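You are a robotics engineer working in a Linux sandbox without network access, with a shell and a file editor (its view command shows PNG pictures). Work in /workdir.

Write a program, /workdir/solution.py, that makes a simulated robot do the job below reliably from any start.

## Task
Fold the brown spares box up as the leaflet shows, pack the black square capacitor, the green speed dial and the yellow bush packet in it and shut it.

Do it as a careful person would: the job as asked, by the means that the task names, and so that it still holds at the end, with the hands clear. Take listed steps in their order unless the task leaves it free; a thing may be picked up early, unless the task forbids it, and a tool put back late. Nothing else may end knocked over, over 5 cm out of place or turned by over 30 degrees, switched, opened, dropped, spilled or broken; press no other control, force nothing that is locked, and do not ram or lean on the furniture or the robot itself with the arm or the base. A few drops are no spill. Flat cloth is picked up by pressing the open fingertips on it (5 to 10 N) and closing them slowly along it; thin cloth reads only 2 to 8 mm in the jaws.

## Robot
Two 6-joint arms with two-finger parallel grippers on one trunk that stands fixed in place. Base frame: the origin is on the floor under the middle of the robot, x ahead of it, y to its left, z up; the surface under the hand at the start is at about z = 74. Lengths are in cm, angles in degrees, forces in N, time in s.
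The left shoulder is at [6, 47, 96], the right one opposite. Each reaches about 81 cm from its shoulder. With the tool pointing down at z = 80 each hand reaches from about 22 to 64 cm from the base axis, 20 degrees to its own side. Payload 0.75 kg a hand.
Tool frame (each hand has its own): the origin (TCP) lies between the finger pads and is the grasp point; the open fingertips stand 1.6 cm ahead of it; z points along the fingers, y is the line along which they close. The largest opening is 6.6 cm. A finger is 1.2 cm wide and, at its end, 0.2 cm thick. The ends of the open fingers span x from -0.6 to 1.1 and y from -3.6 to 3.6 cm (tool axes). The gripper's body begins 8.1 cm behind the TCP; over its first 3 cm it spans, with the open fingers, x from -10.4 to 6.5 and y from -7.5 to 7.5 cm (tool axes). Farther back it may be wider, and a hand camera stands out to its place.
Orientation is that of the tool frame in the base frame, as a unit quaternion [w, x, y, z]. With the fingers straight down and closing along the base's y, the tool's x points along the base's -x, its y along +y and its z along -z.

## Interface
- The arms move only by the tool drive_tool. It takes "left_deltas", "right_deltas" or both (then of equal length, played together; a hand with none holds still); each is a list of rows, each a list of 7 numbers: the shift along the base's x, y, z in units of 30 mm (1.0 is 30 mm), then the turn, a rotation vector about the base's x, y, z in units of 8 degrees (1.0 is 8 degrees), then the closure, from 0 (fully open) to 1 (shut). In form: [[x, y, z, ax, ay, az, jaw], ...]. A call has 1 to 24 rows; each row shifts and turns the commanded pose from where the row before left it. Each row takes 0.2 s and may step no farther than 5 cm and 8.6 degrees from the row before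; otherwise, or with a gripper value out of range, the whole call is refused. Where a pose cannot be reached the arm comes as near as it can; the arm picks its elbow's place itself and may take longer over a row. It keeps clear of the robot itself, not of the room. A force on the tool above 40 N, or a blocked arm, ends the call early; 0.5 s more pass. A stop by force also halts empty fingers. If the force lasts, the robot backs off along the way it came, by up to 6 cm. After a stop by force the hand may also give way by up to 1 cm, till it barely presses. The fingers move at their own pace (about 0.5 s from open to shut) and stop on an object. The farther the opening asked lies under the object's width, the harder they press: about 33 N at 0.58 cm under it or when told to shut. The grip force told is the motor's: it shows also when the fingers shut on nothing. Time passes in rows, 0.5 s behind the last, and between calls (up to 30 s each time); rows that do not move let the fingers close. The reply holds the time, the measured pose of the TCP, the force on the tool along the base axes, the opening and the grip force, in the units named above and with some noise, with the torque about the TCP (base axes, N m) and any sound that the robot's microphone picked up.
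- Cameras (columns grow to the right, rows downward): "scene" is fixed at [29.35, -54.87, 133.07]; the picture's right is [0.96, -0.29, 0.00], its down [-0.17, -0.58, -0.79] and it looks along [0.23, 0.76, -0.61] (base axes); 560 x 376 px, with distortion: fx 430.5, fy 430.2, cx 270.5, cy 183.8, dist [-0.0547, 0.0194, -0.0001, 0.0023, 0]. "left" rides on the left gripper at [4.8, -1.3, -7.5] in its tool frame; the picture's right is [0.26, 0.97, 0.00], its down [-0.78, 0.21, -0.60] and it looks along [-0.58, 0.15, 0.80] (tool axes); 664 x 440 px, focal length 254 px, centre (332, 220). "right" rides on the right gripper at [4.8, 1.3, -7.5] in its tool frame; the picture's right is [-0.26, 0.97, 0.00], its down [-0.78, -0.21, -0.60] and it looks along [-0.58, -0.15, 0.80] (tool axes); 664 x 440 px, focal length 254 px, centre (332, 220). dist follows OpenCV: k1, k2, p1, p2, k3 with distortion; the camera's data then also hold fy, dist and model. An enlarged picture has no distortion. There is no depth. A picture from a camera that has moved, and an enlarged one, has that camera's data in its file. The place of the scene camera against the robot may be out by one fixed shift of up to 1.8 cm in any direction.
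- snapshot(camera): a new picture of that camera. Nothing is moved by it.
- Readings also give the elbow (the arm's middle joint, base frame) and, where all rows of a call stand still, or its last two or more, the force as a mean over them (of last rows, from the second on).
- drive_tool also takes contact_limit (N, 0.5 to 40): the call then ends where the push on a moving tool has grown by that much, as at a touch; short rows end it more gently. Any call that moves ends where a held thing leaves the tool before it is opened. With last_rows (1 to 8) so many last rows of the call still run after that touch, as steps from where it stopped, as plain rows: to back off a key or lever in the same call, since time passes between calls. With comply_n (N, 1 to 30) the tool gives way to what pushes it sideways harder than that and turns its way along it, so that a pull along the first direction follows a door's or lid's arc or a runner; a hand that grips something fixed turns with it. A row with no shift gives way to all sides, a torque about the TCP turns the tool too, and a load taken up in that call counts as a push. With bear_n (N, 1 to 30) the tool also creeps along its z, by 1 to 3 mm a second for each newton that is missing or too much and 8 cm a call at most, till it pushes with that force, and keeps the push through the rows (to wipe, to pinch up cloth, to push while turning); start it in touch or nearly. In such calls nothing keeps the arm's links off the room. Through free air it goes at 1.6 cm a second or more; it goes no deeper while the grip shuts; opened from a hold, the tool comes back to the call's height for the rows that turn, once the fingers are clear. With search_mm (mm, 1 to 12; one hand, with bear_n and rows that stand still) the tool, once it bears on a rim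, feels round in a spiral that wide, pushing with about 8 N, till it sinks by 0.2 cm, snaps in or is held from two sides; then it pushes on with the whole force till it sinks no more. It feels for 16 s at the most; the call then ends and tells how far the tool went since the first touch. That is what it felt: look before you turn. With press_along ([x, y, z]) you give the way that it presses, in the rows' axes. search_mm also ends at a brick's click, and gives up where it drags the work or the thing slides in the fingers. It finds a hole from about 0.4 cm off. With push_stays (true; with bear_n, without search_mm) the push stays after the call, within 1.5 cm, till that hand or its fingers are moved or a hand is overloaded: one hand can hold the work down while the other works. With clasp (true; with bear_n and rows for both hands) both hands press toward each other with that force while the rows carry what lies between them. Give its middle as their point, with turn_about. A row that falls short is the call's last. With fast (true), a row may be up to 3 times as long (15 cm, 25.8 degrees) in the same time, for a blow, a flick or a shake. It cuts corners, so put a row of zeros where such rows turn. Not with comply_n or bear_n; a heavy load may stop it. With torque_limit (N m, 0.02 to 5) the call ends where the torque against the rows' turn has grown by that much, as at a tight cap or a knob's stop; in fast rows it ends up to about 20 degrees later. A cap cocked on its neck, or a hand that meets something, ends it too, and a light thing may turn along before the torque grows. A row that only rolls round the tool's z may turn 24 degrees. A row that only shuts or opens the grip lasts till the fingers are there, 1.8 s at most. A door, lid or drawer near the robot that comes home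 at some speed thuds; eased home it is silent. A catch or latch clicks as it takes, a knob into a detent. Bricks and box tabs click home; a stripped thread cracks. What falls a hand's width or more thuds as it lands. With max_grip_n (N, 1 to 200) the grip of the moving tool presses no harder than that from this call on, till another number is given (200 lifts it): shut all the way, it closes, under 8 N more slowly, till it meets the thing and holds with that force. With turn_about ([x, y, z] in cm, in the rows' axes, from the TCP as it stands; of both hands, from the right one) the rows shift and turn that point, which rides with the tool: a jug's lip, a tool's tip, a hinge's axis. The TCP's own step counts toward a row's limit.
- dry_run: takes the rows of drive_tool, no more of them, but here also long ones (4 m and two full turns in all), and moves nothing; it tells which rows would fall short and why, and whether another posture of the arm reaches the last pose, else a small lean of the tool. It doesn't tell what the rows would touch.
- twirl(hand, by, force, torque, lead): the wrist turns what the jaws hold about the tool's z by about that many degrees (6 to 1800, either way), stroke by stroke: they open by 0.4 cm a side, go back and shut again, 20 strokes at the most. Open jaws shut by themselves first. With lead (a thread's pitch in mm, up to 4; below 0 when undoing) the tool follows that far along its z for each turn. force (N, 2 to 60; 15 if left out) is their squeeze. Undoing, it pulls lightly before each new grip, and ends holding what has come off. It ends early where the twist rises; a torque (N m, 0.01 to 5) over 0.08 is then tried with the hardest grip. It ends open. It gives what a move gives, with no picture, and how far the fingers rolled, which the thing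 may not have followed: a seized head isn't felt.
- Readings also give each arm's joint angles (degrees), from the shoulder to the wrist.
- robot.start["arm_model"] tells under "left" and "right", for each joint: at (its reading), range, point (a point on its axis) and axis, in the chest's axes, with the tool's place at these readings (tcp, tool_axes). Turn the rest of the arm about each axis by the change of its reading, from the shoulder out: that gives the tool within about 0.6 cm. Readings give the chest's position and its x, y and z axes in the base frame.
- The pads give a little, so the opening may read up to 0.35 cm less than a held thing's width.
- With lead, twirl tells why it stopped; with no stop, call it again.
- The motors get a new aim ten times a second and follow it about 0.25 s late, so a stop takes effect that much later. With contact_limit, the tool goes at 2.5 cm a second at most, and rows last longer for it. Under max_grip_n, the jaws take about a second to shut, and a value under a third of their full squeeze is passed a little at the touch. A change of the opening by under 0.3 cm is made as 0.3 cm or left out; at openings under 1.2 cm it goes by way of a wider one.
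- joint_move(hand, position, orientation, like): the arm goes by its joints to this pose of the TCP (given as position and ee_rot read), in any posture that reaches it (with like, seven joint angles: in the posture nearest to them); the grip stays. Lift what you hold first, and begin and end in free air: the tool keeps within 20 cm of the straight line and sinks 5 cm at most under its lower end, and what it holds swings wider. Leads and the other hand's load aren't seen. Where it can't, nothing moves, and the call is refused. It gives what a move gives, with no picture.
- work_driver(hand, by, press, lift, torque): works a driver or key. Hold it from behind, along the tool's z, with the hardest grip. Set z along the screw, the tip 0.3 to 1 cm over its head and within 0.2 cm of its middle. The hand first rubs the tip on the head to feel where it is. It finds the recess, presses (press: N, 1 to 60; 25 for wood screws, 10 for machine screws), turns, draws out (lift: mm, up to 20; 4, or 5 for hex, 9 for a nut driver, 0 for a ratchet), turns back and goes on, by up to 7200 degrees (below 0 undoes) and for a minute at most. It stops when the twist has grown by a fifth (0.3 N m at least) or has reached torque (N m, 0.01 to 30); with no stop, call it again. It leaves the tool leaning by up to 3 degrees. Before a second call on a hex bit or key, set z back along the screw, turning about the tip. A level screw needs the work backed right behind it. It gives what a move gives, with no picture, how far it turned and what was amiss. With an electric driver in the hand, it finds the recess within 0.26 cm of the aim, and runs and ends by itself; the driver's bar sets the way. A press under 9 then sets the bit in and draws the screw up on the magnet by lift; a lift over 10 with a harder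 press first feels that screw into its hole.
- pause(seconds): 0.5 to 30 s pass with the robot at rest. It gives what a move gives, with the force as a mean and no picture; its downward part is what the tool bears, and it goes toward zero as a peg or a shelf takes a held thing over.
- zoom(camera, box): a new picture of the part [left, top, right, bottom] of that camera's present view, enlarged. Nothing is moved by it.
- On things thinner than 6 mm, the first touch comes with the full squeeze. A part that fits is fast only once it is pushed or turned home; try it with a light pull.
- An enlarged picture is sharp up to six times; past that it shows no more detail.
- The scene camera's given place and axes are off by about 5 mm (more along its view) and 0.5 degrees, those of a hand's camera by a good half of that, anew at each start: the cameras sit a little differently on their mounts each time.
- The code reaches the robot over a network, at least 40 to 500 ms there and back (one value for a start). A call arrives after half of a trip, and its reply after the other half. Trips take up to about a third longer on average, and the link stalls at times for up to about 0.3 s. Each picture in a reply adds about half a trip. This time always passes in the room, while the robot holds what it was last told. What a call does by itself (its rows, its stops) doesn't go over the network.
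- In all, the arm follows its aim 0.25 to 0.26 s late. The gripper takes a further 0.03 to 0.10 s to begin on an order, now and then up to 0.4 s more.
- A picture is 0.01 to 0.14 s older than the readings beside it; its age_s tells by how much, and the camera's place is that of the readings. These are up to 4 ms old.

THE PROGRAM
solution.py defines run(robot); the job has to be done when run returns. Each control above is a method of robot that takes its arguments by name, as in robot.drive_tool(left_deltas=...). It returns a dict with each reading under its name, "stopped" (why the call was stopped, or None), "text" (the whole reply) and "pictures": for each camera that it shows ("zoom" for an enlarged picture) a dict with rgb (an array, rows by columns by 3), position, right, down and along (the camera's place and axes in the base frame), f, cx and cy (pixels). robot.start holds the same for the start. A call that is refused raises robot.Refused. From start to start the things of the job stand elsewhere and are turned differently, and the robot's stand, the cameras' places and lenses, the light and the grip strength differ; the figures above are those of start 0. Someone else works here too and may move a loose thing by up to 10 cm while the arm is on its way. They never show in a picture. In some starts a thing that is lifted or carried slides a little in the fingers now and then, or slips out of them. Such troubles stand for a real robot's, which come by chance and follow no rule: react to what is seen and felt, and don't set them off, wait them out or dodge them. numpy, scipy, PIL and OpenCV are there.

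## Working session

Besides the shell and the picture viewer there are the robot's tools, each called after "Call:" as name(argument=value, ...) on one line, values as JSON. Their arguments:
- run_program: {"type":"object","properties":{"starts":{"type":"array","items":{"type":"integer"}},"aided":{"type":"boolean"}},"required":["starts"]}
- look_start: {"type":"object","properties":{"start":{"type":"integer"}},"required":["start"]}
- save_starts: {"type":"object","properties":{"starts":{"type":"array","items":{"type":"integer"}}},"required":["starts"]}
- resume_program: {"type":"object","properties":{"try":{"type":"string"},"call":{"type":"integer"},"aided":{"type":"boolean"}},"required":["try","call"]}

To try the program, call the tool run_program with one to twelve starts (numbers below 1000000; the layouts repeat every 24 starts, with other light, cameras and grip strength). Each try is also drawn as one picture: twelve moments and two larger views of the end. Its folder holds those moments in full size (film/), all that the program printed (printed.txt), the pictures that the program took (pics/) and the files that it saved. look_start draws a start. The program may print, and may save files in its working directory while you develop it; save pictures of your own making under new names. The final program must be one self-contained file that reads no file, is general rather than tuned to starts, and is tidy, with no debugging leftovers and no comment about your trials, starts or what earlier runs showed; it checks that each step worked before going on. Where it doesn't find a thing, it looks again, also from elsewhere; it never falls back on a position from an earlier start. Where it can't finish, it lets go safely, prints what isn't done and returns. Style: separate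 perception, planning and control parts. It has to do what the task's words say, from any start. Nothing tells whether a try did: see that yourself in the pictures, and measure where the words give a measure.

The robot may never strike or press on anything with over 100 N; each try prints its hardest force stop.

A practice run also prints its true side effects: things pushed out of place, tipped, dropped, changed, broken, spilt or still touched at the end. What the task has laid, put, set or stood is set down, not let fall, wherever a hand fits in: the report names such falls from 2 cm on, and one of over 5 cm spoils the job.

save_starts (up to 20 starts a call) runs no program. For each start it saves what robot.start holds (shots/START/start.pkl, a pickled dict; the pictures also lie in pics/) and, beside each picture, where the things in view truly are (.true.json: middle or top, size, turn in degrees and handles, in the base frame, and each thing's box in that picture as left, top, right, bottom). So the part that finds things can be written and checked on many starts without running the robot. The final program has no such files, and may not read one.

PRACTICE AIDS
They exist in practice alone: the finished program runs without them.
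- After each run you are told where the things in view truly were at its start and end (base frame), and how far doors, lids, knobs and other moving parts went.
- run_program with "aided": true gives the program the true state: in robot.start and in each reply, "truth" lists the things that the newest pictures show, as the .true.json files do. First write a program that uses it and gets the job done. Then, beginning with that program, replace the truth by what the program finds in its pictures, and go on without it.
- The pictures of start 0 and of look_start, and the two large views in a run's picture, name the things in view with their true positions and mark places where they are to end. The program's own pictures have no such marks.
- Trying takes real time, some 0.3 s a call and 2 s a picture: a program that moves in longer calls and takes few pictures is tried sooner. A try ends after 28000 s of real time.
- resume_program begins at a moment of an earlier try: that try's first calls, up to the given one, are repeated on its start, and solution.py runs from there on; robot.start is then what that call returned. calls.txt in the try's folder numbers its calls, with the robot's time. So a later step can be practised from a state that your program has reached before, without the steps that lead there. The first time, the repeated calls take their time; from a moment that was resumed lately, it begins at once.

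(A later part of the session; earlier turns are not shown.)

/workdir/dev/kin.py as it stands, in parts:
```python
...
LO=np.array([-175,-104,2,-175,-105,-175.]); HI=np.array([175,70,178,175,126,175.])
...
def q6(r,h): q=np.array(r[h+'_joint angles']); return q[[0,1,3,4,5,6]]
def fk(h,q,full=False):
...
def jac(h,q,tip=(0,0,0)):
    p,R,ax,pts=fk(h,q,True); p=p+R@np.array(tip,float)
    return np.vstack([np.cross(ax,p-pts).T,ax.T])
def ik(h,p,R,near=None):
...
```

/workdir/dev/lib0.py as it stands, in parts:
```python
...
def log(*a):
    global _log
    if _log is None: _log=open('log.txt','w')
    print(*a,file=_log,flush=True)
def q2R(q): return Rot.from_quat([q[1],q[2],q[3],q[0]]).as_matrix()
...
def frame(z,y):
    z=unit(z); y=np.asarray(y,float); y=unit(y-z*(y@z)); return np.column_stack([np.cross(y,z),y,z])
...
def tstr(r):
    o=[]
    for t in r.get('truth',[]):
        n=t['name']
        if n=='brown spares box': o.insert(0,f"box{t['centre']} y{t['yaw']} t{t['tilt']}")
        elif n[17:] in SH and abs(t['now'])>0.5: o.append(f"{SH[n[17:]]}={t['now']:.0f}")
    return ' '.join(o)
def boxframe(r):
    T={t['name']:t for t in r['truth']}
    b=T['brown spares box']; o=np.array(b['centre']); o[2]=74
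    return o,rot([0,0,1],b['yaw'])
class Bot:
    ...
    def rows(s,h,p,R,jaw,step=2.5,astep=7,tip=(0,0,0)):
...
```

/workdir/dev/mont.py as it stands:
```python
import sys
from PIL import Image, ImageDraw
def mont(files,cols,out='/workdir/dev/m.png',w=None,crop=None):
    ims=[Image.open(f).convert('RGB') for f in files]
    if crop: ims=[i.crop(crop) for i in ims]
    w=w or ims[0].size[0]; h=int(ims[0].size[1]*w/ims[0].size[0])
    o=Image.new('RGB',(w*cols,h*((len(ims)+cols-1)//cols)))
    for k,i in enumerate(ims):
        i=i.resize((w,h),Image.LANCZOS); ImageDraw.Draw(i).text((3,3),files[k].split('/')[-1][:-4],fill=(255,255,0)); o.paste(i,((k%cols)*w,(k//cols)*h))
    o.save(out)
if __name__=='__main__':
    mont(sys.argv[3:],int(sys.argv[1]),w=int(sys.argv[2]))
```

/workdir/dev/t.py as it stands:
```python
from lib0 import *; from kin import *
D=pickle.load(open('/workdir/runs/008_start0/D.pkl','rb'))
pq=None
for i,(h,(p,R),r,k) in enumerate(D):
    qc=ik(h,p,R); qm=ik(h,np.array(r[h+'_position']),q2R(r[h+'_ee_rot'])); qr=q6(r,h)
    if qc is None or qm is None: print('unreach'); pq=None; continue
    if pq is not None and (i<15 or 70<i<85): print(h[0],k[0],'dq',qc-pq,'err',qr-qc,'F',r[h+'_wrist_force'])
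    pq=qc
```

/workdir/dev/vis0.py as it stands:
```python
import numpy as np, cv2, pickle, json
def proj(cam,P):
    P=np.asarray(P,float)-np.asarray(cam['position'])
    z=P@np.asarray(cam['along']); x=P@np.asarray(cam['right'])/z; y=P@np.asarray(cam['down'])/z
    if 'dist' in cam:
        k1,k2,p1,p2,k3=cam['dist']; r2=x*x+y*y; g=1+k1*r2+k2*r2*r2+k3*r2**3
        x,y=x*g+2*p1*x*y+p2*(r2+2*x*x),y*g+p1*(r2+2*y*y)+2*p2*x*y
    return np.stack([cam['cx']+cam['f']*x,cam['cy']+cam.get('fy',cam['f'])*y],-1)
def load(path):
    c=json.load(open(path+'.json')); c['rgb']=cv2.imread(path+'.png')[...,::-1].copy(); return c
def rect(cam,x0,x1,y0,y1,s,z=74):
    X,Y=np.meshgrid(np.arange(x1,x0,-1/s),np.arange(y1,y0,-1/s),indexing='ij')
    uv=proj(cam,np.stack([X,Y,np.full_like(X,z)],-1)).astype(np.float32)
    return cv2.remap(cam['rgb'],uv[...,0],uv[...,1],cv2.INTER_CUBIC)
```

```bash
cd /workdir; d=$(ls -d runs/* | tail -1); grep STOP $d/log.txt; ls $d/pics | grep png | tr '\n' ' '; cd dev; sed -i 's/008_/009_/' t.py; python3 t.py
```

```text
000_left.png 000_right.png 000_scene.png 004_zoom.png 006_zoom.png 010_zoom.png 011_zoom.png 012_zoom.png 016_left.png 026_left.png 035_left.png 044_left.png 054_left.png 063_left.png 072_left.png 082_left.png 091_left.png 100_left.png 112_right.png 121_right.png 130_right.png 139_right.png 148_right.png 156_right.png 165_right.png 174_right.png 183_right.png 192_right.png l s dq [-0.58  0.24  0.02 -0.08 -0.39 -0.45] err [ 0.22 -0.52  0.62 -0.42  0.32  0.56] F [-1.7, 2.7, 1.3]
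l s dq [ 0.24  0.78  0.81 -0.29 -1.46  0.78] err [-0.03 -0.5  -0.08 -0.43  0.38  0.08] F [0.7, -0.2, 1.0]
l s dq [ 0.16  0.29 -0.3   0.01  0.05  0.15] err [-0.09 -0.59  0.32 -0.44  0.23  0.23] F [-0.7, 1.1, 1.3]
l s dq [-0.01 -1.67  0.99  0.13  0.65 -0.24] err [ 0.02  1.08 -0.07 -0.57 -0.02  0.47] F [3.9, -3.8, -2.6]
l s dq [-0.31 -0.34  1.14 -0.18 -0.84 -0.01] err [ 0.33  1.12 -0.11 -0.4   0.32  0.49] F [3.6, -3.7, -2.3]
l s dq [-0.42  0.67 -0.49 -0.06 -0.27 -0.32] err [ 0.25  0.35  0.38 -0.44  0.29  0.51] F [0.0, -0.7, -0.2]
l b dq [ -17.68  -19.62   23.95   32.86  -34.03 -121.61] err [-0.38  0.96 -0.37  1.81  0.72 -1.88] F [3.4, -1.1, -1.6]
l s dq [-0.57  0.04 -0.71  0.22  0.77 -0.64] err [-0.3   0.83  0.34  1.78  0.65 -1.84] F [-0.2, 0.4, -2.4]
l s dq [-0.29 -0.79  0.09 -0.13  0.73 -0.06] err [-0.32  1.02  0.15  1.91  0.72 -1.88] F [0.3, 0.0, -3.2]
l s dq [-0.21 -0.95  0.71  0.08  0.27 -0.23] err [-0.21  0.97 -0.47  1.83  0.65 -1.75] F [3.5, -2.4, -2.5]
l s dq [ 0.07 -0.39 -0.6  -0.68  0.94  0.79] err [-0.28  0.96  0.14  1.91  0.61 -2.03] F [0.8, -0.1, -2.5]
l s dq [-0.72 -0.08 -0.41  0.47  0.63 -1.  ] err [-0.26  0.94  0.35  1.54  0.78 -1.53] F [-0.2, 0.2, -3.0]
l s dq [ 0.79 -1.73  1.33 -1.05  0.22  1.68] err [-0.65  0.97 -0.58  1.98  0.76 -2.21] F [4.0, -2.0, -2.2]
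l b dq [ 12.42   6.5    1.96  32.22  -6.4  -40.93] err [-0.57 -0.24 -0.24  0.76  1.46 -1.29] F [-0.5, -0.2, 0.9]
r s dq [ 0.53 -0.47  0.76 -0.67 -0.23  1.04] err [-0.68  0.32 -1.76  3.78  3.23 -3.87] F [0.2, -0.2, 0.4]
r s dq [ 1.16  0.31 -1.03 -1.1   0.86  1.86] err [-0.64  0.01 -1.04  3.88  2.68 -4.03] F [-2.2, -3.4, -0.8]
r s dq [ 0.4  -0.25  2.09 -1.   -1.75  1.35] err [-0.74  0.26 -1.83  4.18  3.23 -4.18] F [0.9, 1.9, 0.5]
r s dq [-0.11 -0.08  0.43  0.01 -0.36 -0.07] err [-0.64  0.34 -1.85  4.07  3.19 -4.12] F [1.3, 0.8, 0.2]
r s dq [ 0.76  1.07 -0.18 -1.2  -0.76  1.77] err [-0.69 -0.24 -1.68  4.47  2.95 -4.59] F [1.1, 0.3, 1.6]
r s dq [-0.04  0.36 -0.33  0.03 -0.04 -0.05] err [-0.66 -0.4  -1.25  4.44  3.   -4.44] F [0.2, -1.1, 2.4]
r b dq [-9.33  4.96  2.8  19.72 -3.78 -3.15] err [-0.72 -0.56 -0.96  2.92  2.78 -3.58] F [1.0, 1.5, 1.4]
r s dq [-0.01  0.29 -0.08  0.09 -0.21 -0.1 ] err [-0.71 -0.65 -0.88  3.23  2.79 -3.68] F [-0.2, 0.1, 2.7]
r s dq [-0.07  0.41  0.39  0.38 -0.78 -0.45] err [-0.64 -0.56 -0.87  3.26  2.77 -3.73] F [0.7, -0.3, 1.6]
r s dq [ 0.53  1.71 -2.01 -0.77  0.23  1.19] err [-0.77 -0.57 -0.06  3.63  2.44 -4.02] F [-2.7, -4.7, 1.7]
r s dq [-0.21 -0.14  0.02  0.22  0.14 -0.38] err [-0.56 -0.43 -0.18  3.41  2.3  -3.64] F [-1.9, -3.4, 2.0]
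r s dq [-0.18 -0.1   0.36  0.32 -0.23 -0.47] err [-0.48 -0.33 -0.54  3.19  2.53 -3.57] F [-0.7, -0.8, 0.9]
r s dq [-0.09  0.36 -0.4   0.09  0.06 -0.15] err [-0.39 -0.48 -0.14  3.2   2.47 -3.62] F [-2.9, -2.4, 1.0]
r b dq [ 18.     3.25 -12.35 -40.42  23.49 111.66] err [-0.39 -1.24  1.51  0.71 -1.11 -1.48] F [-0.5, -4.0, 1.1]
```

```bash
cd /workdir; awk 'NR<7 || (NR-6)%7==1' runs/009_start0/log.txt | cut -d'|' -f1; python3 dev/mont.py 2 750 runs/009_start0/pics/{004,006}_zoom.png
```

```text
l t 1.8 tip [ 35.28  50.04 105.03] err [0.28 0.04 0.03] [-0.3 -0.1  0.1] F [3.3, 0.5, 0.6] w 6.59 
r t 5.6 tip [ 35.03  -4.08 102.32] err [ 0.03 -0.08  0.32] [-1.4 -0.4 -0. ] F [-4.3, -6.6, -3.1] w 6.59 
r t 9.1 tip [ 34.89  -3.89 101.05] err [-0.11  0.11 -0.95] [-1.4  0.2 -0.3] F [2.3, 2.9, 0.0] w 6.59 
r t 12.5 tip [ 20.16 -29.69 110.84] err [0.16 0.31 0.84] [ 0.7 -0.3 -0.3] F [1.0, 3.0, 0.9] w 6.59 
r t 14.9 tip [  9.86 -19.9  125.6 ] err [-0.14  0.1   0.6 ] [ 0.5 -0.3  0.4] F [0.6, -2.4, -4.5] w 6.59 
r t 18.7 tip [ 29.86 -25.05 100.97] err [-0.14 -0.05  0.97] [ 0.9 -0.3  0. ] F [-0.3, -1.1, 1.4] w 6.59 
l t 22.8 tip [37.48 14.69 82.52] err [-0.16  0.37  0.19] [ 0.4 -0.3 -0.2] F [-2.2, 3.0, 0.1] w 6.59 
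l t 31.1 tip [41.69 20.99 86.68] err [-0.08  0.02 -0.52] [-0.   1.2 -0.2] F [3.4, -1.1, -1.6] w 6.59 
l t 38.1 tip [33.98 12.48 85.92] err [-0.05  0.08  0.32] [-0.5  0.5 -0.7] F [-0.5, -0.2, 0.9] w 6.59 
l t 45.0 tip [39.24 16.97 87.93] err [-0.19  0.34  0.05] [-0.4  1.4 -0.5] F [-2.8, 2.9, -0.1] w 6.59 
l t 52.5 tip [37.29 10.63 87.76] err [-0.08  0.18  0.01] [ 0.2  0.  -0.8] F [-2.7, 3.3, -0.1] w 6.59 
l t 59.5 tip [41.43 16.03 85.74] err [-0.08  0.12 -0.68] [ 0.4  1.4 -0. ] F [2.9, -3.6, -1.7] w 6.59 
l t 66.3 tip [33.78 14.35 88.51] err [ 0.07  0.03 -0.39] [ 0.5  0.7 -0.7] F [3.2, -3.7, -1.1] w 6.59 
l t 73.9 tip [36.08 11.6  89.8 ] err [-0.2   0.18 -0.06] [ 0.5 -0.5  0.1] F [-3.6, 2.7, 0.4] w 6.59 
l t 81.1 tip [39.34 24.4  83.63] err [ 0.15 -0.25  0.61] [-0.1 -1.   0.3] F [0.4, -0.1, 0.9] w 6.59 
l t 89.6 tip [37.82 24.43 82.64] err [-0.04 -0.19  0.12] [-0.6  0.4 -0.2] F [2.1, -1.4, -1.3] w 6.59 
l t 97.9 tip [ 34.84  44.83 100.14] err [-0.16 -0.17  0.14] [-0.2  0.2 -0.2] F [-2.3, 0.2, -2.7] w 6.59 
r t 107.1 tip [34.39  1.71 88.88] err [-0.04 -0.26  0.6 ] [-0.8  1.8  0.5] F [0.2, -1.1, 2.4] w 6.59 
r t 113.7 tip [38.71 -2.44 81.31] err [-0.49 -0.3   0.28] [-0.5  1.9  1.1] F [-2.9, -2.4, 1.0] w 6.59 
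r t 121.5 tip [32.22  1.69 83.32] err [-0.27 -0.69 -1.32] [-1.2  0.8  0.7] F [1.1, 0.5, -2.6] w 6.59 
r t 128.2 tip [40.09 -7.73 83.32] err [-0.36 -0.23  0.47] [0.5 1.1 0.8] F [-2.8, -2.5, 2.2] w 6.59 
r t 135.0 tip [37.54  1.26 83.11] err [-0.08 -0.56  0.24] [-0.5  1.9  0.3] F [-2.8, -4.1, 1.6] w 6.59 
r t 141.5 tip [35.15  4.61 86.88] err [-0.16 -0.54 -0.16] [-0.8  1.8  0.8] F [-1.8, -1.7, 0.8] w 6.59 
r t 148.5 tip [36.53 -7.91 90.34] err [-0.03 -0.14  0.58] [-0.4  1.7  0.6] F [1.0, 1.8, 1.1] w 6.59 
r t 155.3 tip [29.28 -4.42 87.62] err [-0.15 -0.38 -0.23] [-0.6  1.6  0.3] F [0.0, 1.1, -1.3] w 6.59 
r t 162.3 tip [35.57  1.07 84.55] err [-0.3  -0.58 -0.75] [-1.9  2.3  0.5] F [0.6, 1.4, -1.7] w 6.59 
r t 169.0 tip [28.86 -6.43 89.13] err [-0.1  -0.04 -0.21] [-1.   1.7  0.8] F [2.3, 4.2, -2.9] w 6.59 
```

View /workdir/dev/m.png

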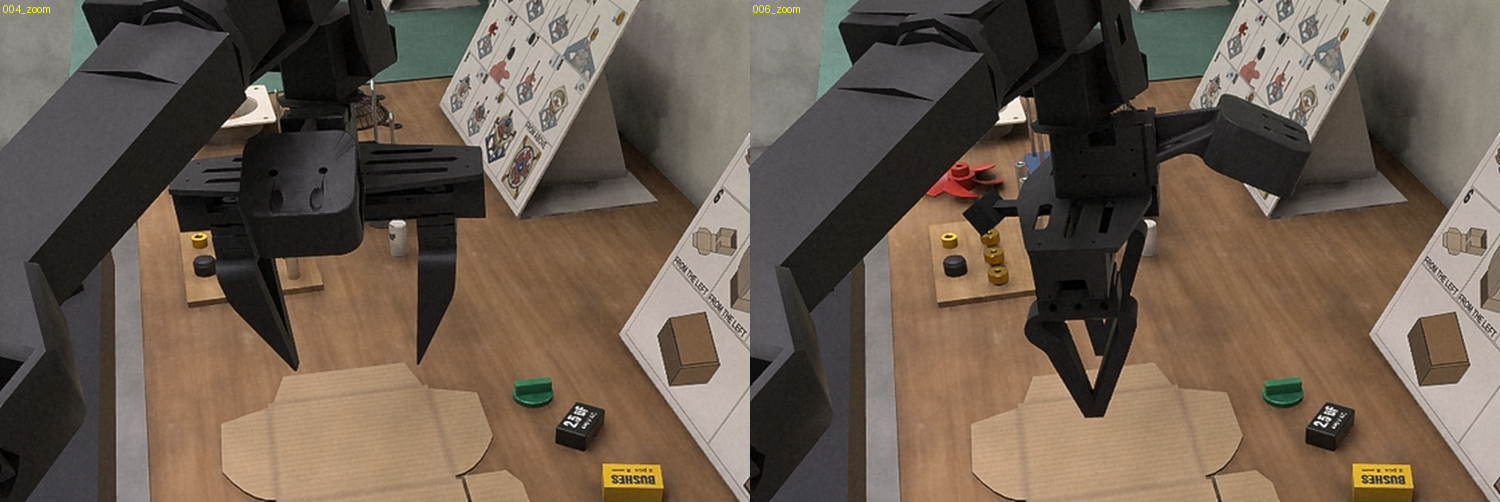

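```bash
cd /workdir/dev; cat > t.py <<'E'
from lib0 import *; from kin import *
D=pickle.load(open('/workdir/runs/009_start0/D.pkl','rb'))
for hand in ('left','right'):
    E=[];T=[];DQ=[];G=[];pq=None;g=0
    for i,(h,(p,R),r,k) in enumerate(D):
        if h!=hand: continue
        qc=ik(h,p,R); qm=ik(h,np.array(r[h+'_position']),q2R(r[h+'_ee_rot']))
        J=jac(h,qm); tau=J.T@np.r_[np.array(r[h+'_wrist_force'])/100,r[h+'_torque']]
        if k=='big': g+=1
        E.append(qm-qc);T.append(tau);G.append(g);DQ.append(qm-pq if pq is not None else qm*0); pq=qm
    E,T,G,DQ=map(np.array,(E,T,G,DQ))
    Ec=E.copy();Tc=T.copy()
    for g in set(G): Ec[G==g]-=E[G==g].mean(0); Tc[G==g]-=T[G==g].mean(0)
    for j in range(6):
        k=Tc[:,j]@Ec[:,j]/(Ec[:,j]@Ec[:,j]); up=DQ[:,j]>0.15; dn=DQ[:,j]<-0.15
        print(hand,j,'k Nm/deg %.3f'%k,'Nm/rad %.0f'%(k*57.3),'res %.3f'%np.std(Tc[:,j]-k*Ec[:,j]),'tau up %.2f+-%.2f dn %.2f+-%.2f'%(T[up,j].mean(),T[up,j].std(),T[dn,j].mean(),T[dn,j].std()),'e up %.2f dn %.2f'%(Ec[up,j].mean(),Ec[dn,j].mean()))
E
python3 t.py
```

```text
left 0 k Nm/deg 0.330 Nm/rad 19 res 0.211 tau up -0.12+-0.28 dn 0.04+-0.26 e up -0.14 dn 0.10
left 1 k Nm/deg 0.281 Nm/rad 16 res 0.313 tau up 0.06+-0.36 dn 0.49+-0.33 e up -0.31 dn 0.29
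left 2 k Nm/deg 2.149 Nm/rad 123 res 0.297 tau up -0.94+-0.36 dn 1.21+-0.31 e up -0.19 dn 0.23
left 3 k Nm/deg 0.027 Nm/rad 2 res 0.071 tau up 0.01+-0.09 dn -0.01+-0.09 e up 0.01 dn 0.06
left 4 k Nm/deg -0.397 Nm/rad -23 res 0.374 tau up 0.19+-0.54 dn -0.35+-0.42 e up -0.11 dn 0.10
left 5 k Nm/deg -0.008 Nm/rad -0 res 0.028 tau up 0.01+-0.03 dn -0.02+-0.03 e up -0.05 dn 0.05
right 0 k Nm/deg 0.611 Nm/rad 35 res 0.330 tau up -0.08+-0.41 dn 0.06+-0.28 e up -0.05 dn 0.05
right 1 k Nm/deg 0.425 Nm/rad 24 res 0.432 tau up -0.11+-0.56 dn 0.76+-0.50 e up -0.46 dn 0.35
right 2 k Nm/deg 1.971 Nm/rad 113 res 0.344 tau up -0.89+-0.28 dn 1.09+-0.48 e up -0.37 dn 0.37
right 3 k Nm/deg -0.031 Nm/rad -2 res 0.059 tau up -0.01+-0.04 dn 0.02+-0.10 e up -0.00 dn 0.07
right 4 k Nm/deg -0.871 Nm/rad -50 res 0.432 tau up 0.21+-0.63 dn -0.27+-0.43 e up -0.18 dn 0.15
right 5 k Nm/deg -0.012 Nm/rad -1 res 0.025 tau up 0.02+-0.03 dn -0.02+-0.03 e up -0.12 dn 0.07
```

```bash
cd /workdir/dev; cat > t.py <<'E'
from vis0 import *
def rectbox(c,o,yaw,s,z,xs=(-15,15),ys=(-21,35)):
    X,Y=np.meshgrid(np.arange(xs[1],xs[0],-1/s),np.arange(ys[0],ys[1],1/s),indexing='ij')
    a=np.radians(yaw)
    P=np.stack([o[0]+X*np.cos(a)-Y*np.sin(a),o[1]+X*np.sin(a)+Y*np.cos(a),np.full_like(X,z)],-1)
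    uv=proj(c,P).astype(np.float32)
    return cv2.remap(c['rgb'],uv[...,0],uv[...,1],cv2.INTER_CUBIC)
s=30
ims=[rectbox(load(f'/workdir/runs/009_start0/pics/{n}_zoom'),[37.1,3.4],-3.6,s,74.3,(-16,16),(-22,36)) for n in ('010','011','012')]
im=ims[2].copy()
for k,lim in ((1,14),(0,0)):
    m=ims[k].sum(-1)>0; m[:,int((lim+22)*s):]=False; im[m]=ims[k][m]
im=np.clip(im*1.5,0,255).astype(np.uint8)[::-1].copy()
cv2.imwrite('m.png',im[...,::-1])
E
python3 t.py
```

```text
(no output)
```

View /workdir/dev/m.png

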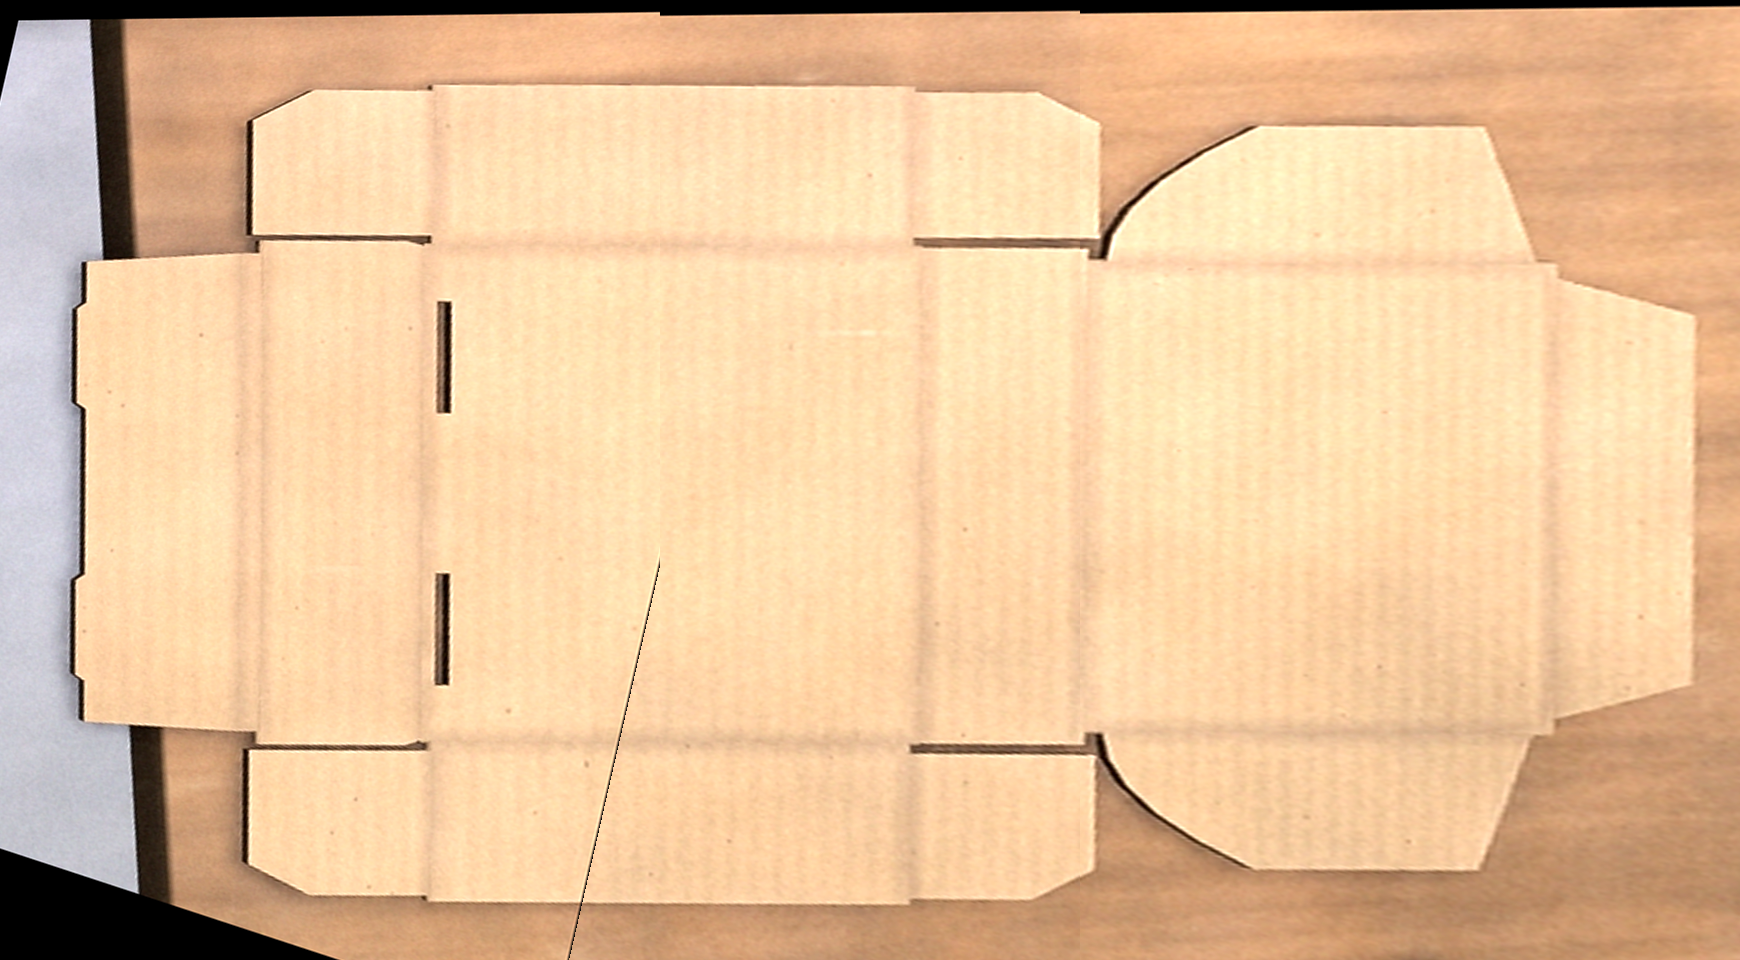

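```bash
cd /workdir/dev
cat > t.py <<'E'
from lib0 import *; from kin import *
D=pickle.load(open('/workdir/runs/009_start0/D.pkl','rb'))
for hand in ('left','right'):
    G=[]
    for i,(h,(p,R),r,k) in enumerate(D):
        if h!=hand: continue
        qc=ik(h,p,R); qm=ik(h,np.array(r[h+'_position']),q2R(r[h+'_ee_rot']))
        if k=='big': G.append([])
        G[-1].append((qc,qm))
    for j in range(6):
        out=[]
        for g in G:
            qc=np.array([a[j] for a,b in g]); qm=np.array([b[j] for a,b in g]); e=qm-qc
            out.append(e.max()-e.min())
        print(hand,j,np.array(out)/2)
    for g in G[1:3]:
        for j in (1,2):
            qc=np.array([a[j] for a,b in g]); qm=np.array([b[j] for a,b in g]); print(j,'dqc',np.diff(qc),'dqm',np.diff(qm),'e',qm-qc)
for h,c,r,k in D[:8]: print(r['left_wrist_force'],r['left_torque'],np.cross(q2R(r['left_ee_rot'])[:,2]*0.2,r['left_wrist_force']))
E
python3 t.py
```

```text
left 0 [0.16 0.31 0.21 0.29 0.18 0.19 0.26 0.16 0.17 0.2 ]
left 1 [0.81 0.07 0.46 0.37 0.25 0.47 0.64 0.44 0.77 0.49]
left 2 [0.46 0.49 0.4  0.37 0.36 0.54 0.61 0.48 0.2  0.29]
left 3 [0.1  0.24 0.52 0.8  0.13 0.32 0.87 0.25 0.17 1.53]
left 4 [0.24 0.11 0.24 0.29 0.24 0.21 0.38 0.09 0.33 0.27]
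left 5 [0.22 0.46 0.57 0.66 0.28 0.32 1.27 0.22 0.23 1.45]
1 dqc [ 0.04 -0.79 -0.95 -0.39 -0.08 -1.73] dqm [-0.08 -0.66 -0.98 -0.36 -0.12 -1.67] e [0.84 0.73 0.86 0.83 0.86 0.81 0.87]
2 dqc [-0.71  0.09  0.71 -0.6  -0.41  1.33] dqm [ 0.07 -0.03  0.01 -0.01 -0.18  0.36] e [-0.31  0.46  0.34 -0.36  0.23  0.47 -0.51]
1 dqc [-0.4  -0.49  0.7   0.2   0.35 -0.54] dqm [ 0.06 -0.04 -0.01  0.09  0.36 -0.04] e [-0.4   0.06  0.51 -0.21 -0.32 -0.31  0.19]
2 dqc [-0.45 -0.51 -0.02  0.28 -0.41  0.75] dqm [-0.05 -0.45 -0.16 -0.02  0.02 -0.04] e [-0.08  0.32  0.38  0.24 -0.06  0.37 -0.42]
right 0 [0.09 0.16 0.14 0.11 0.15 0.07 0.15 0.24 0.13 0.16]
right 1 [0.39 0.21 0.94 0.85 0.53 0.81 0.81 0.94 0.95 0.13]
right 2 [0.53 0.49 0.51 0.42 0.6  0.59 0.58 0.62 0.52 0.4 ]
right 3 [0.65 0.48 0.17 0.41 0.19 0.49 0.24 0.24 0.39 0.12]
right 4 [0.23 0.28 0.29 0.45 0.6  0.29 0.39 0.44 0.23 0.29]
right 5 [0.69 0.39 0.4  0.37 0.34 0.47 0.28 0.35 0.51 0.22]
1 dqc [ 0.29  0.41  1.71 -0.14 -0.1   0.36] dqm [0.11 0.52 1.73 0.04 0.01 0.1 ] e [-0.64 -0.82 -0.71 -0.7  -0.52 -0.4  -0.66]
2 dqc [-0.08  0.39 -2.01  0.02  0.36 -0.4 ] dqm [ 0.2   0.22 -1.15 -0.05 -0.02  0.06] e [-0.93 -0.65 -0.81  0.05 -0.03 -0.41  0.06]
1 dqc [-1.72 -0.09  0.23 -0.29  0.52 -0.52] dqm [ 0.11 -0.04 -0.08 -0.02 -0.01 -0.04] e [-1.37  0.47  0.52  0.21  0.47 -0.05  0.43]
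2 dqc [ 1.71 -0.04 -0.03  0.5  -0.8  -0.11] dqm [ 0.69  0.17  0.09  0.22 -0.09  0.03] e [1.78 0.76 0.96 1.09 0.81 1.52 1.66]
[-2.2, 3.0, 0.1] [-0.06, -0.02, -0.02] [0.58 0.42 0.19]
[-1.7, 2.7, 1.3] [0.05, 0.06, 0.05] [0.57 0.28 0.16]
[0.7, -0.2, 1.0] [0.08, 0.08, 0.01] [-0.01 -0.17 -0.03]
[-0.7, 1.1, 1.3] [0.05, 0.03, 0.04] [0.26 0.09 0.06]
[3.9, -3.8, -2.6] [-0.09, -0.07, -0.05] [-0.83 -0.66 -0.28]
[3.6, -3.7, -2.3] [0.06, 0.08, 0.06] [-0.8  -0.61 -0.26]
[0.0, -0.7, -0.2] [0.09, 0.03, 0.03] [-0.14  0.01 -0.03]
[3.4, -1.1, -1.6] [-0.02, -0.1, 0.01] [-0.08 -0.49  0.17]
```

```bash
cd /workdir/dev; cat > lib1.py <<'E'
from lib0 import *
from kin import *
PLAY=np.array([0.15,0.8,0.45,0.12,0.2,0.12])
def rv(R): return Rot.from_matrix(R).as_rotvec()
class Arm:
    def __init__(s,bot,h):
        s.bot=bot; s.h=h; s.read(); s.qc=s.q.copy(); s.qd=s.q.copy(); s.jaw=max(0,1-bot.last[h+'_width']/6.6); s.des=(s.p,s.R)
    def read(s):
        r=s.bot.last; h=s.h; s.p=np.array(r[h+'_position']); s.R=q2R(r[h+'_ee_rot'])
        q=q6(r,h)
        for _ in range(2):
            p,R=fk(h,q); J=jac(h,q); e=np.r_[s.p-p,rv(s.R@R.T)*5]; J[3:]*=5
            q=q+np.degrees(np.linalg.solve(J.T@J+np.eye(6)*0.5,J.T@e))
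        s.q=q; s.F=np.array(r[h+'_wrist_force']); s.w=r[h+'_width']
    def tip(s,t): return s.p+s.R@np.array(t,float)
    def plan(s,way,tip,step,astep):
        tip=np.array(tip,float); p0,R0=s.des; a=p0+R0@tip; rows=[]
        s.dirn=np.zeros(6)
        for w in way:
            p,R=w[0],w[1]
            if len(w)>2 and w[2] is not None: s.jaw=w[2]
            p=a if p is None else np.asarray(p,float); R=R0 if R is None else R
            v=rv(R@R0.T); n=int(max(1,np.ceil(max(np.linalg.norm(p-a),np.linalg.norm(p-R@tip-a+R0@tip))/step),np.ceil(np.degrees(np.linalg.norm(v))/astep)))
            for i in range(1,n+1):
                Ri=Rot.from_rotvec(v*i/n).as_matrix()@R0; pi=a+(p-a)*i/n-Ri@tip
                q=ik(s.h,pi,Ri)
                if q is None: raise RuntimeError(f'unreachable {s.h} {pi}')
                q=q+360*np.round((s.qd-q)/360)
                if (q<LO).any() or (q>HI).any(): log('LIMIT',q)
                dq=q-s.qd; o=s.qc-s.qd
                o=np.where(dq>0,np.maximum(o,np.minimum(o+25*dq,PLAY)),np.minimum(o,np.maximum(o+25*dq,-PLAY)))
                s.dirn=np.where(s.dirn*dq>0,s.dirn+dq,dq)
                pa,Ra=fk(s.h,s.qc); s.qd=q; s.qc=q+o; pb,Rb=fk(s.h,s.qc)
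                d=(pb-pa); r=np.degrees(rv(Rb@Ra.T)); m=int(max(1,np.ceil(np.linalg.norm(d)/4.9),np.ceil(np.linalg.norm(r)/8.5)))
                rows+=[list(map(float,[*(d/3/m),*(r/8/m),s.jaw]))]*m
            a,R0=p,R; s.des=(p-R@tip,R)
        return rows
    def sync(s):
        o=np.clip(s.qc-s.q,-PLAY,PLAY); moved=np.abs(s.dirn)>0.6
        o[moved]=(np.sign(s.dirn)*PLAY)[moved]
        s.qc=s.q+o; s.qd=s.q.copy(); s.des=(s.p,s.R)
class Bot2:
    def __init__(s,robot,prev=None):
        s.r=robot; s.last=robot.start; s.arm={h:Arm(s,h) for h in('left','right')}; s.hist={}; s.mem={}; s.verbose=True
        if prev:
            H=pickle.load(open(f'/workdir/runs/{prev}/state.pkl','rb')); t=s.last['time']
            k=max(k for k in H if k<=t+0.01); s.hist={a:b for a,b in H.items() if a<=k}
            for h,a in s.arm.items(): a.qc,a.qd,a.jaw,a.des=H[k][h]
            s.mem=dict(H[k]['mem'])
    def save(s):
        s.hist[s.last['time']]={**{h:(a.qc.copy(),a.qd.copy(),a.jaw,a.des) for h,a in s.arm.items()},'mem':dict(s.mem)}; pickle.dump(s.hist,open('state.pkl','wb'))
    def play(s,rows,**kw):
        n=max(map(len,rows.values()))
        for h in rows: rows[h]=rows[h]+[[0,0,0,0,0,0,s.arm[h].jaw]]*(n-len(rows[h]))
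        for i in range(0,n,24):
            s.last=s.r.drive_tool(**{h+'_deltas':r[i:i+24] for h,r in rows.items()},**kw)
            for a in s.arm.values(): a.read()
            if s.last['stopped']:
                log('STOP',s.last['stopped'])
                for h in rows: a=s.arm[h]; a.qc=a.q.copy(); a.qd=a.q.copy(); a.des=(a.p,a.R); a.dirn=np.zeros(6)
                break
        ex=[l for l in s.last['text'].split('\n') if not l.startswith(('left_','right_','time','chest','left j','right j','truth'))]
        if ex: log('TXT',ex)
    def path(s,h,way,tip=(0,0,0),step=2.5,astep=7,free=False,**kw):
        a=s.arm[h]; s.play({h:a.plan(way,tip,step,astep)},**kw); s.show(h,tip)
        if free: a.sync()
        s.save()
    def go(s,h,p=None,R=None,jaw=None,**kw): s.path(h,[(p,R,jaw)],**kw)
    def to(s,h,p,R=None,jaw=None,tip=(0,0,0),tol=0.08,n=3,**kw):
        a=s.arm[h]; R=a.des[1] if R is None else R
        for i in range(n):
            s.go(h,p,R,jaw,tip=tip,free=True,**kw)
            if np.linalg.norm(a.tip(tip)-p)<tol: break
    def show(s,h,tip):
        if not s.verbose: return
        a=s.arm[h]; d=a.des[0]+a.des[1]@np.array(tip,float)
        log(h[0],s.last['time'],a.tip(tip),'e',a.tip(tip)-d,np.degrees(rv(a.R@a.des[1].T)).round(1),'F',a.F,'w',a.w,'|',tstr(s.last))
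    def snap(s,c):
        r=s.r.snapshot(camera=c); log('  snap',c,tstr(r)); return r
E
cat > e5.py <<'E'
import sys; sys.path.insert(0,'/workdir/dev')
from lib1 import *
def run(robot):
    b=Bot2(robot); o,B=boxframe(robot.start); W=lambda *p:o+B@np.array(p,float); L=b.arm['left']
    T=(0,0,1.6)
    Rr=frame([0.15,0.35,-1],[0.6,0.8,0])
    b.to('right',W(4,-5,3),Rr,1,tip=T,n=1)
    b.go('right',W(4,-5,-0.2),tip=T)
    R=frame([0,0,-1],B@[-1,0,0]); F=(0.25,3.3,1.6)
    b.to('left',W(-14.2,5,12),R,0,tip=F,n=1)
    b.to('left',W(-14.2,5,2),R,0,tip=F)
    b.snap('left')
    b.go('left',W(-14.2,5,0),tip=F,step=0.5)
    z0=L.tip(F)[2]-74
    b.go('left',W(-14.2,5,z0),tip=F)
    b.snap('left')
    for x in (-13.6,-13,-12.5): b.go('left',W(x,5,z0),tip=F)
    b.snap('left')
    def arc(a,r=4.4): 
        a=np.radians(a); return W(-8.15-r*np.cos(a),5,z0+r*np.sin(a))
    for a in (10,20,30): b.go('left',arc(a),tip=F)
    b.snap('left')
    b.path('left',[(arc(a),None) for a in (45,60)],tip=F)
    b.go('left',arc(30,5.5),tip=F)
    for top in (75,90,105,120,140):
        b.path('left',[(arc(a,4.2),None) for a in np.linspace(45,top,6)],tip=F)
        b.path('left',[(arc(80,4.5),None),(arc(35,5.5),None)],tip=F)
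        log('released',top,tstr(robot.pause(seconds=2)))
    b.snap('left')
    log(tstr(robot.pause(seconds=20)))
E
cp e5.py ../solution.py
```

```text
(no output)
```

Call:
run_program(starts=[0], aided=true)

```text
start 0: the program ran to its end; ended at 71 s after 37 calls; force stops 0; side effects: parcel is still touched; picture: runs/010_start0/film.png
truly, at the start (base frame, cm): brown spares box middle [37.1, 3.4, 74.1], turned -4.0 degrees; black square capacitor middle [58.6, 20.4, 74.9], turned 47.0 degrees; brown spares box inside top [37.1, 3.6, 74.3], turned -4.0 degrees; green speed dial middle [56.0, 27.1, 74.9], turned 176.0 degrees; yellow bush packet middle [59.9, 11.0, 74.9], turned 162.0 degrees; brown spares box lid flap middle [39.0, 34.3, 74.1], turned to 0.0 degrees (shut 90.0, open 0.0); brown spares box front wall middle [36.4, -7.4, 74.1], turned to -0.0 degrees (shut 90.0, open 0.0); brown spares box wall top middle [36.2, -10.4, 74.1], turned to -0.0 degrees (shut 90.0, open 0.0); brown spares box inner wall middle [36.1, -13.3, 74.1], turned to 0.0 degrees (shut 90.0, open 0.0); long spacer middle [36.8, 56.5, 78.6], turned 90.0 degrees; brown spares box left front ear middle [25.7, -6.6, 74.1], turned to -0.0 degrees (shut 90.0, open 0.0); brown spares box right front ear middle [47.2, -8.0, 74.1], turned to -0.0 degrees (shut 90.0, open 0.0); brown spares box left side middle [26.3, 4.1, 74.1], turned to -0.0 degrees (shut 90.0, open 0.0); brown spares box lid middle [38.4, 24.5, 74.1], turned to 0.0 degrees (shut 90.0, open 0.0); brown spares box right lid wing middle [48.1, 24.3, 74.1], turned to 0.0 degrees (shut 90.0, open 0.0); brown spares box right side middle [47.9, 2.8, 74.1], turned to -0.0 degrees (shut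 90.0, open 0.0)
truly, at the end (base frame, cm): brown spares box middle [37.5, 4.1, 74.1], turned -3.0 degrees; black square capacitor middle [58.6, 20.4, 74.9], turned 47.0 degrees; green speed dial middle [56.0, 27.1, 74.9], turned 176.0 degrees; yellow bush packet middle [59.9, 11.0, 74.9], turned 162.0 degrees; brown spares box front wall middle [37.0, -6.7, 74.2], turned to 0.0 degrees (shut 90.0, open 0.0); brown spares box left back ear middle [27.3, 15.4, 74.2], turned to 0.0 degrees (shut 90.0, open 0.0); brown spares box left side middle [26.7, 4.6, 74.2], turned to 0.0 degrees (shut 90.0, open 0.0); brown spares box right front ear middle [47.8, -7.2, 74.2], turned to -0.0 degrees (shut 90.0, open 0.0); brown spares box wall top middle [36.8, -9.7, 74.2], turned to -0.0 degrees (shut 90.0, open 0.0); brown spares box right side middle [48.3, 3.6, 74.2], turned to 0.0 degrees (shut 90.0, open 0.0); brown spares box inner wall middle [36.7, -12.6, 74.2], turned to -0.0 degrees (shut 90.0, open 0.0); brown spares box back wall middle [38.1, 14.9, 74.1], turned to 0.0 degrees (shut 90.0, open 0.0); brown spares box left front ear middle [26.2, -6.1, 74.2], turned to -0.0 degrees (shut 90.0, open 0.0); brown spares box left lid wing middle [28.9, 26.0, 74.2], turned to 0.0 degrees (shut 90.0, open 0.0); brown spares box right back ear middle [48.9, 14.3, 74.2], turned to 0.0 degrees (shut 90.0, open 0.0); brown spares box lid middle [38.6, 25.2, 74.1], turned to -0.0 degrees (shut 90.0, open 0.0)
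truly, parts that move: brown spares box lid flap turns from 90 (shut) to 0 (open) degrees: 0 at the start, 0 to 0 on the way, 0 at the end; brown spares box front wall turns from 90 (shut) to 0 (open) degrees: -0 at the start, -0 to -0 on the way, 0 at the end; brown spares box wall top turns from 90 (shut) to 0 (open) degrees: -0 at the start, -0 to -0 on the way, -0 at the end; brown spares box inner wall turns from 90 (shut) to 0 (open) degrees: 0 at the start, 0 to 0 on the way, -0 at the end; brown spares box left front ear turns from 90 (shut) to 0 (open) degrees: -0 at the start, -0 to -0 on the way, -0 at the end; brown spares box right front ear turns from 90 (shut) to 0 (open) degrees: -0 at the start, -0 to -0 on the way, -0 at the end; brown spares box left side turns from 90 (shut) to 0 (open) degrees: -0 at the start, -0 to -0 on the way, 0 at the end; brown spares box lid turns from 90 (shut) to 0 (open) degrees: 0 at the start, 0 to 0 on the way, -0 at the end
```

```bash
cd /workdir; d=$(ls -d runs/* | tail -1); cat $d/log.txt; ls $d/pics | grep png | tr '\n' ' '
```

```text
r 2.6 [40.32 -2.5  76.68] e [-0.42 -0.64 -0.32] [-1.  -0.2 -0.1] F [ 0.3 -0.2  1.2] w 0.0 | box[37.1, 3.4, 74.1] y-4.0 t0
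r 3.6 [41.02 -1.55 74.55] e [0.27 0.32 0.75] [ 0.7 -0.4 -0.5] F [-3.8 -4.9  9.3] w 0.0 | box[37.4, 3.9, 74.2] y-3.0 t0
l 7.7 [23.18  9.8  85.61] e [-0.1   0.42 -0.39] [ 2.3  0.2 -0.6] F [-1.9  3.8  0.7] w 6.59 | box[37.4, 3.9, 74.1] y-3.0 t0
l 9.3 [23.17  9.55 76.14] e [-0.11  0.17  0.14] [0.2 0.1 0.5] F [ 0.2 -1.7  1.5] w 6.59 | box[37.4, 3.9, 74.1] y-3.0 t0
l 10.2 [23.36  9.21 76.01] e [ 0.08 -0.17  0.01] [-0.2 -0.1  0. ] F [-1.5  3.   2.2] w 6.59 | box[37.4, 3.9, 74.1] y-3.0 t0
l 11.0 [23.28  9.35 75.97] e [-0.   -0.03 -0.03] [-0.1 -0.1  0. ] F [ 2.5 -4.  -3.4] w 6.59 | box[37.5, 4.0, 74.1] y-3.0 t0
  snap left box[37.5, 4.0, 74.1] y-3.0 t0
l 12.7 [23.33  9.45 74.4 ] e [0.05 0.07 0.4 ] [-0.2 -0.1  0.1] F [-2.9  3.4 15.4] w 6.51 | box[37.5, 4.0, 74.1] y-3.0 t0
l 13.5 [23.27  9.55 74.43] e [-0.02  0.17  0.03] [ 0.1 -0.1  0. ] F [ 0.4 -2.2 -2.7] w 6.59 | box[37.5, 4.0, 74.1] y-3.0 t0
  snap left box[37.5, 4.0, 74.1] y-3.0 t0
l 14.6 [23.97  9.45 74.41] e [0.09 0.11 0.01] [-0.2 -0.2  0.1] F [-2.8  4.8  3.1] w 6.59 | box[37.5, 4.0, 74.1] y-3.0 t0
l 15.4 [24.41  9.31 74.45] e [-0.07  0.01  0.04] [-0.  -0.2 -0.3] F [-2.5  2.7  0.9] w 6.59 | box[37.5, 4.0, 74.1] y-3.0 t0
l 16.2 [24.88  9.28 74.43] e [-0.09  0.02  0.03] [-0.1 -0.1 -0.4] F [-3.2  3.1  1.5] w 6.59 | box[37.5, 4.0, 74.1] y-3.0 t0
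  snap left box[37.5, 4.0, 74.1] y-3.0 t0
l 17.2 [25.13  9.26 75.16] e [ 0.14 -0.   -0.01] [ 0.  -0.  -0.2] F [ 0.5 -0.4 -3.1] w 6.59 | box[37.5, 4.0, 74.1] y-3.0 t0
l 18.1 [25.35  9.22 75.92] e [ 0.15 -0.03  0.01] [-0.1 -0.1  0.2] F [-0.3  0.4 -2.4] w 6.59 | box[37.5, 4.0, 74.1] y-3.0 t0
l 19.0 [25.69  9.17 76.62] e [ 0.17 -0.05  0.02] [-0.1 -0.1  0.2] F [ 0.5 -0.3 -2.7] w 6.59 | box[37.5, 4.0, 74.1] y-3.0 t0
  snap left box[37.5, 4.0, 74.1] y-3.0 t0
l 20.2 [27.26  9.07 78.16] e [ 0.14 -0.04 -0.05] [-0.2 -0.1  0.2] F [-1.  -0.1 -3.1] w 6.59 | box[37.5, 4.0, 74.1] y-3.0 t0
l 21.2 [24.71  9.29 77.09] e [ 0.14  0.   -0.06] [-0.1  0.1 -0.3] F [ 3.6 -3.8 -2.4] w 6.59 | box[37.5, 4.0, 74.1] y-3.0 t0
l 23.0 [28.26  8.91 78.38] e [ 0.02 -0.12 -0.07] [0.  0.2 0.2] F [-3.3  4.3  0.5] w 6.59 | box[37.5, 4.0, 74.1] y-3.0 t0
l 24.3 [24.84  9.22 77.53] e [ 0.02 -0.05 -0.02] [-0.1 -0.2 -0.2] F [ 2.4 -4.8 -2.1] w 6.59 | box[37.5, 4.0, 74.1] y-3.0 t0
released 75 box[37.5, 4.0, 74.1] y-3.0 t0
l 28.7 [29.39  8.95 78.47] e [ 0.07 -0.01 -0.13] [-0.1  0.1  0.1] F [-2.5  3.9  1.2] w 6.59 | box[37.5, 4.0, 74.1] y-3.0 t0
l 29.9 [24.79  9.2  77.55] e [-0.04 -0.07 -0.  ] [0.2 0.2 0. ] F [ 2.5 -4.8 -1.6] w 6.59 | box[37.5, 4.0, 74.1] y-3.0 t0
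released 90 box[37.5, 4.0, 74.1] y-3.0 t0
l 34.4 [30.41  8.83 78.32] e [ 0.01 -0.05 -0.14] [-0.2  0.2 -0.2] F [-2.6  4.1  0.2] w 6.59 | box[37.5, 4.0, 74.1] y-3.0 t0
l 35.6 [24.87  9.25 77.59] e [ 0.04 -0.02  0.04] [ 0.   0.2 -0.2] F [ 2.3 -3.8 -3. ] w 6.59 | box[37.5, 4.1, 74.1] y-3.0 t0
released 105 box[37.5, 4.1, 74.1] y-3.0 t0
l 40.0 [31.42  8.81 77.9 ] e [ 0.01  0.   -0.14] [-0.1  0.1  0.2] F [-2.5  3.2  0.3] w 6.59 | box[37.5, 4.1, 74.1] y-3.0 t0
l 41.5 [24.8   9.21 77.58] e [-0.02 -0.07  0.02] [ 0.  -0.  -0.3] F [ 2.7 -4.  -1.8] w 6.59 | box[37.5, 4.1, 74.1] y-3.0 t0
released 120 box[37.5, 4.1, 74.1] y-3.0 t0
l 45.9 [32.56  8.72 76.96] e [ 0.03 -0.01 -0.14] [-0.1  0.1 -0. ] F [-1.5  3.1  1.5] w 6.59 | box[37.5, 4.1, 74.1] y-3.0 t0
l 47.4 [24.82  9.22 77.58] e [-0.01 -0.05  0.02] [-0.  -0.2 -0.2] F [ 2.4 -4.  -1.3] w 6.59 | box[37.5, 4.1, 74.1] y-3.0 t0
released 140 box[37.5, 4.1, 74.1] y-3.0 t0
  snap left box[37.5, 4.1, 74.1] y-3.0 t0
box[37.5, 4.1, 74.1] y-3.0 t0
000_left.png 000_right.png 000_scene.png 008_left.png 012_left.png 016_left.png 021_left.png 044_left.png 
```

```bash
cd /workdir; python3 dev/mont.py 2 664 runs/010_start0/pics/{012,016}_left.png
```

```text
(no output)
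```

View /workdir/dev/m.png

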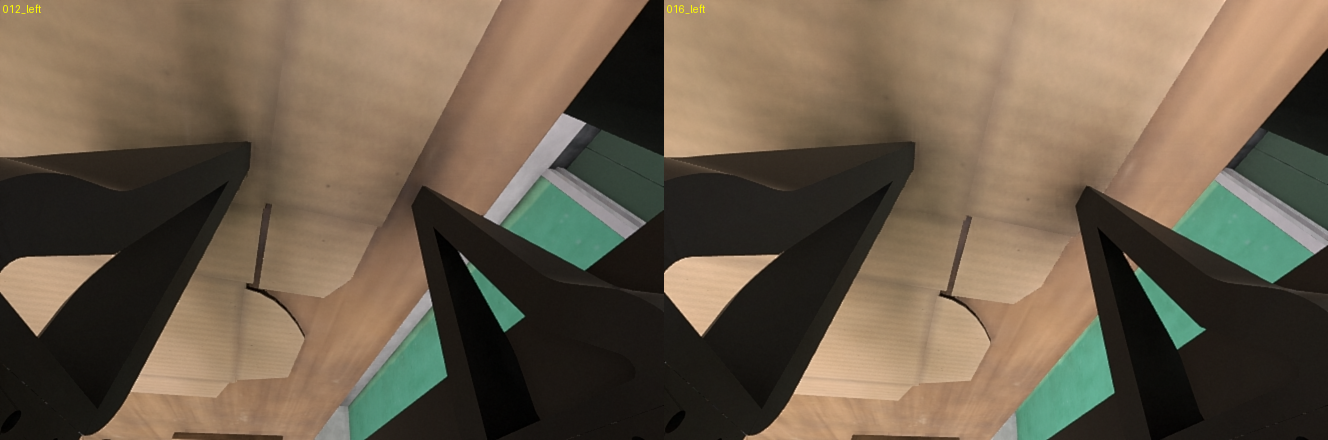

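```bash
cd /workdir/dev; sed -i 's/R=frame(\[0,0,-1\],B@\[-1,0,0\])/R=frame(B@[0.25,0,-1],B@[-1,0,0])/; s/W(-14.2,5,0),tip/W(-14.2,5,-0.3),tip/; s/W(4,-5,-0.2)/W(4,-5,0.1)/; s/tip=T,n=1/tip=T/' e5.py; cp e5.py ../solution.py
```

```text
(no output)
```

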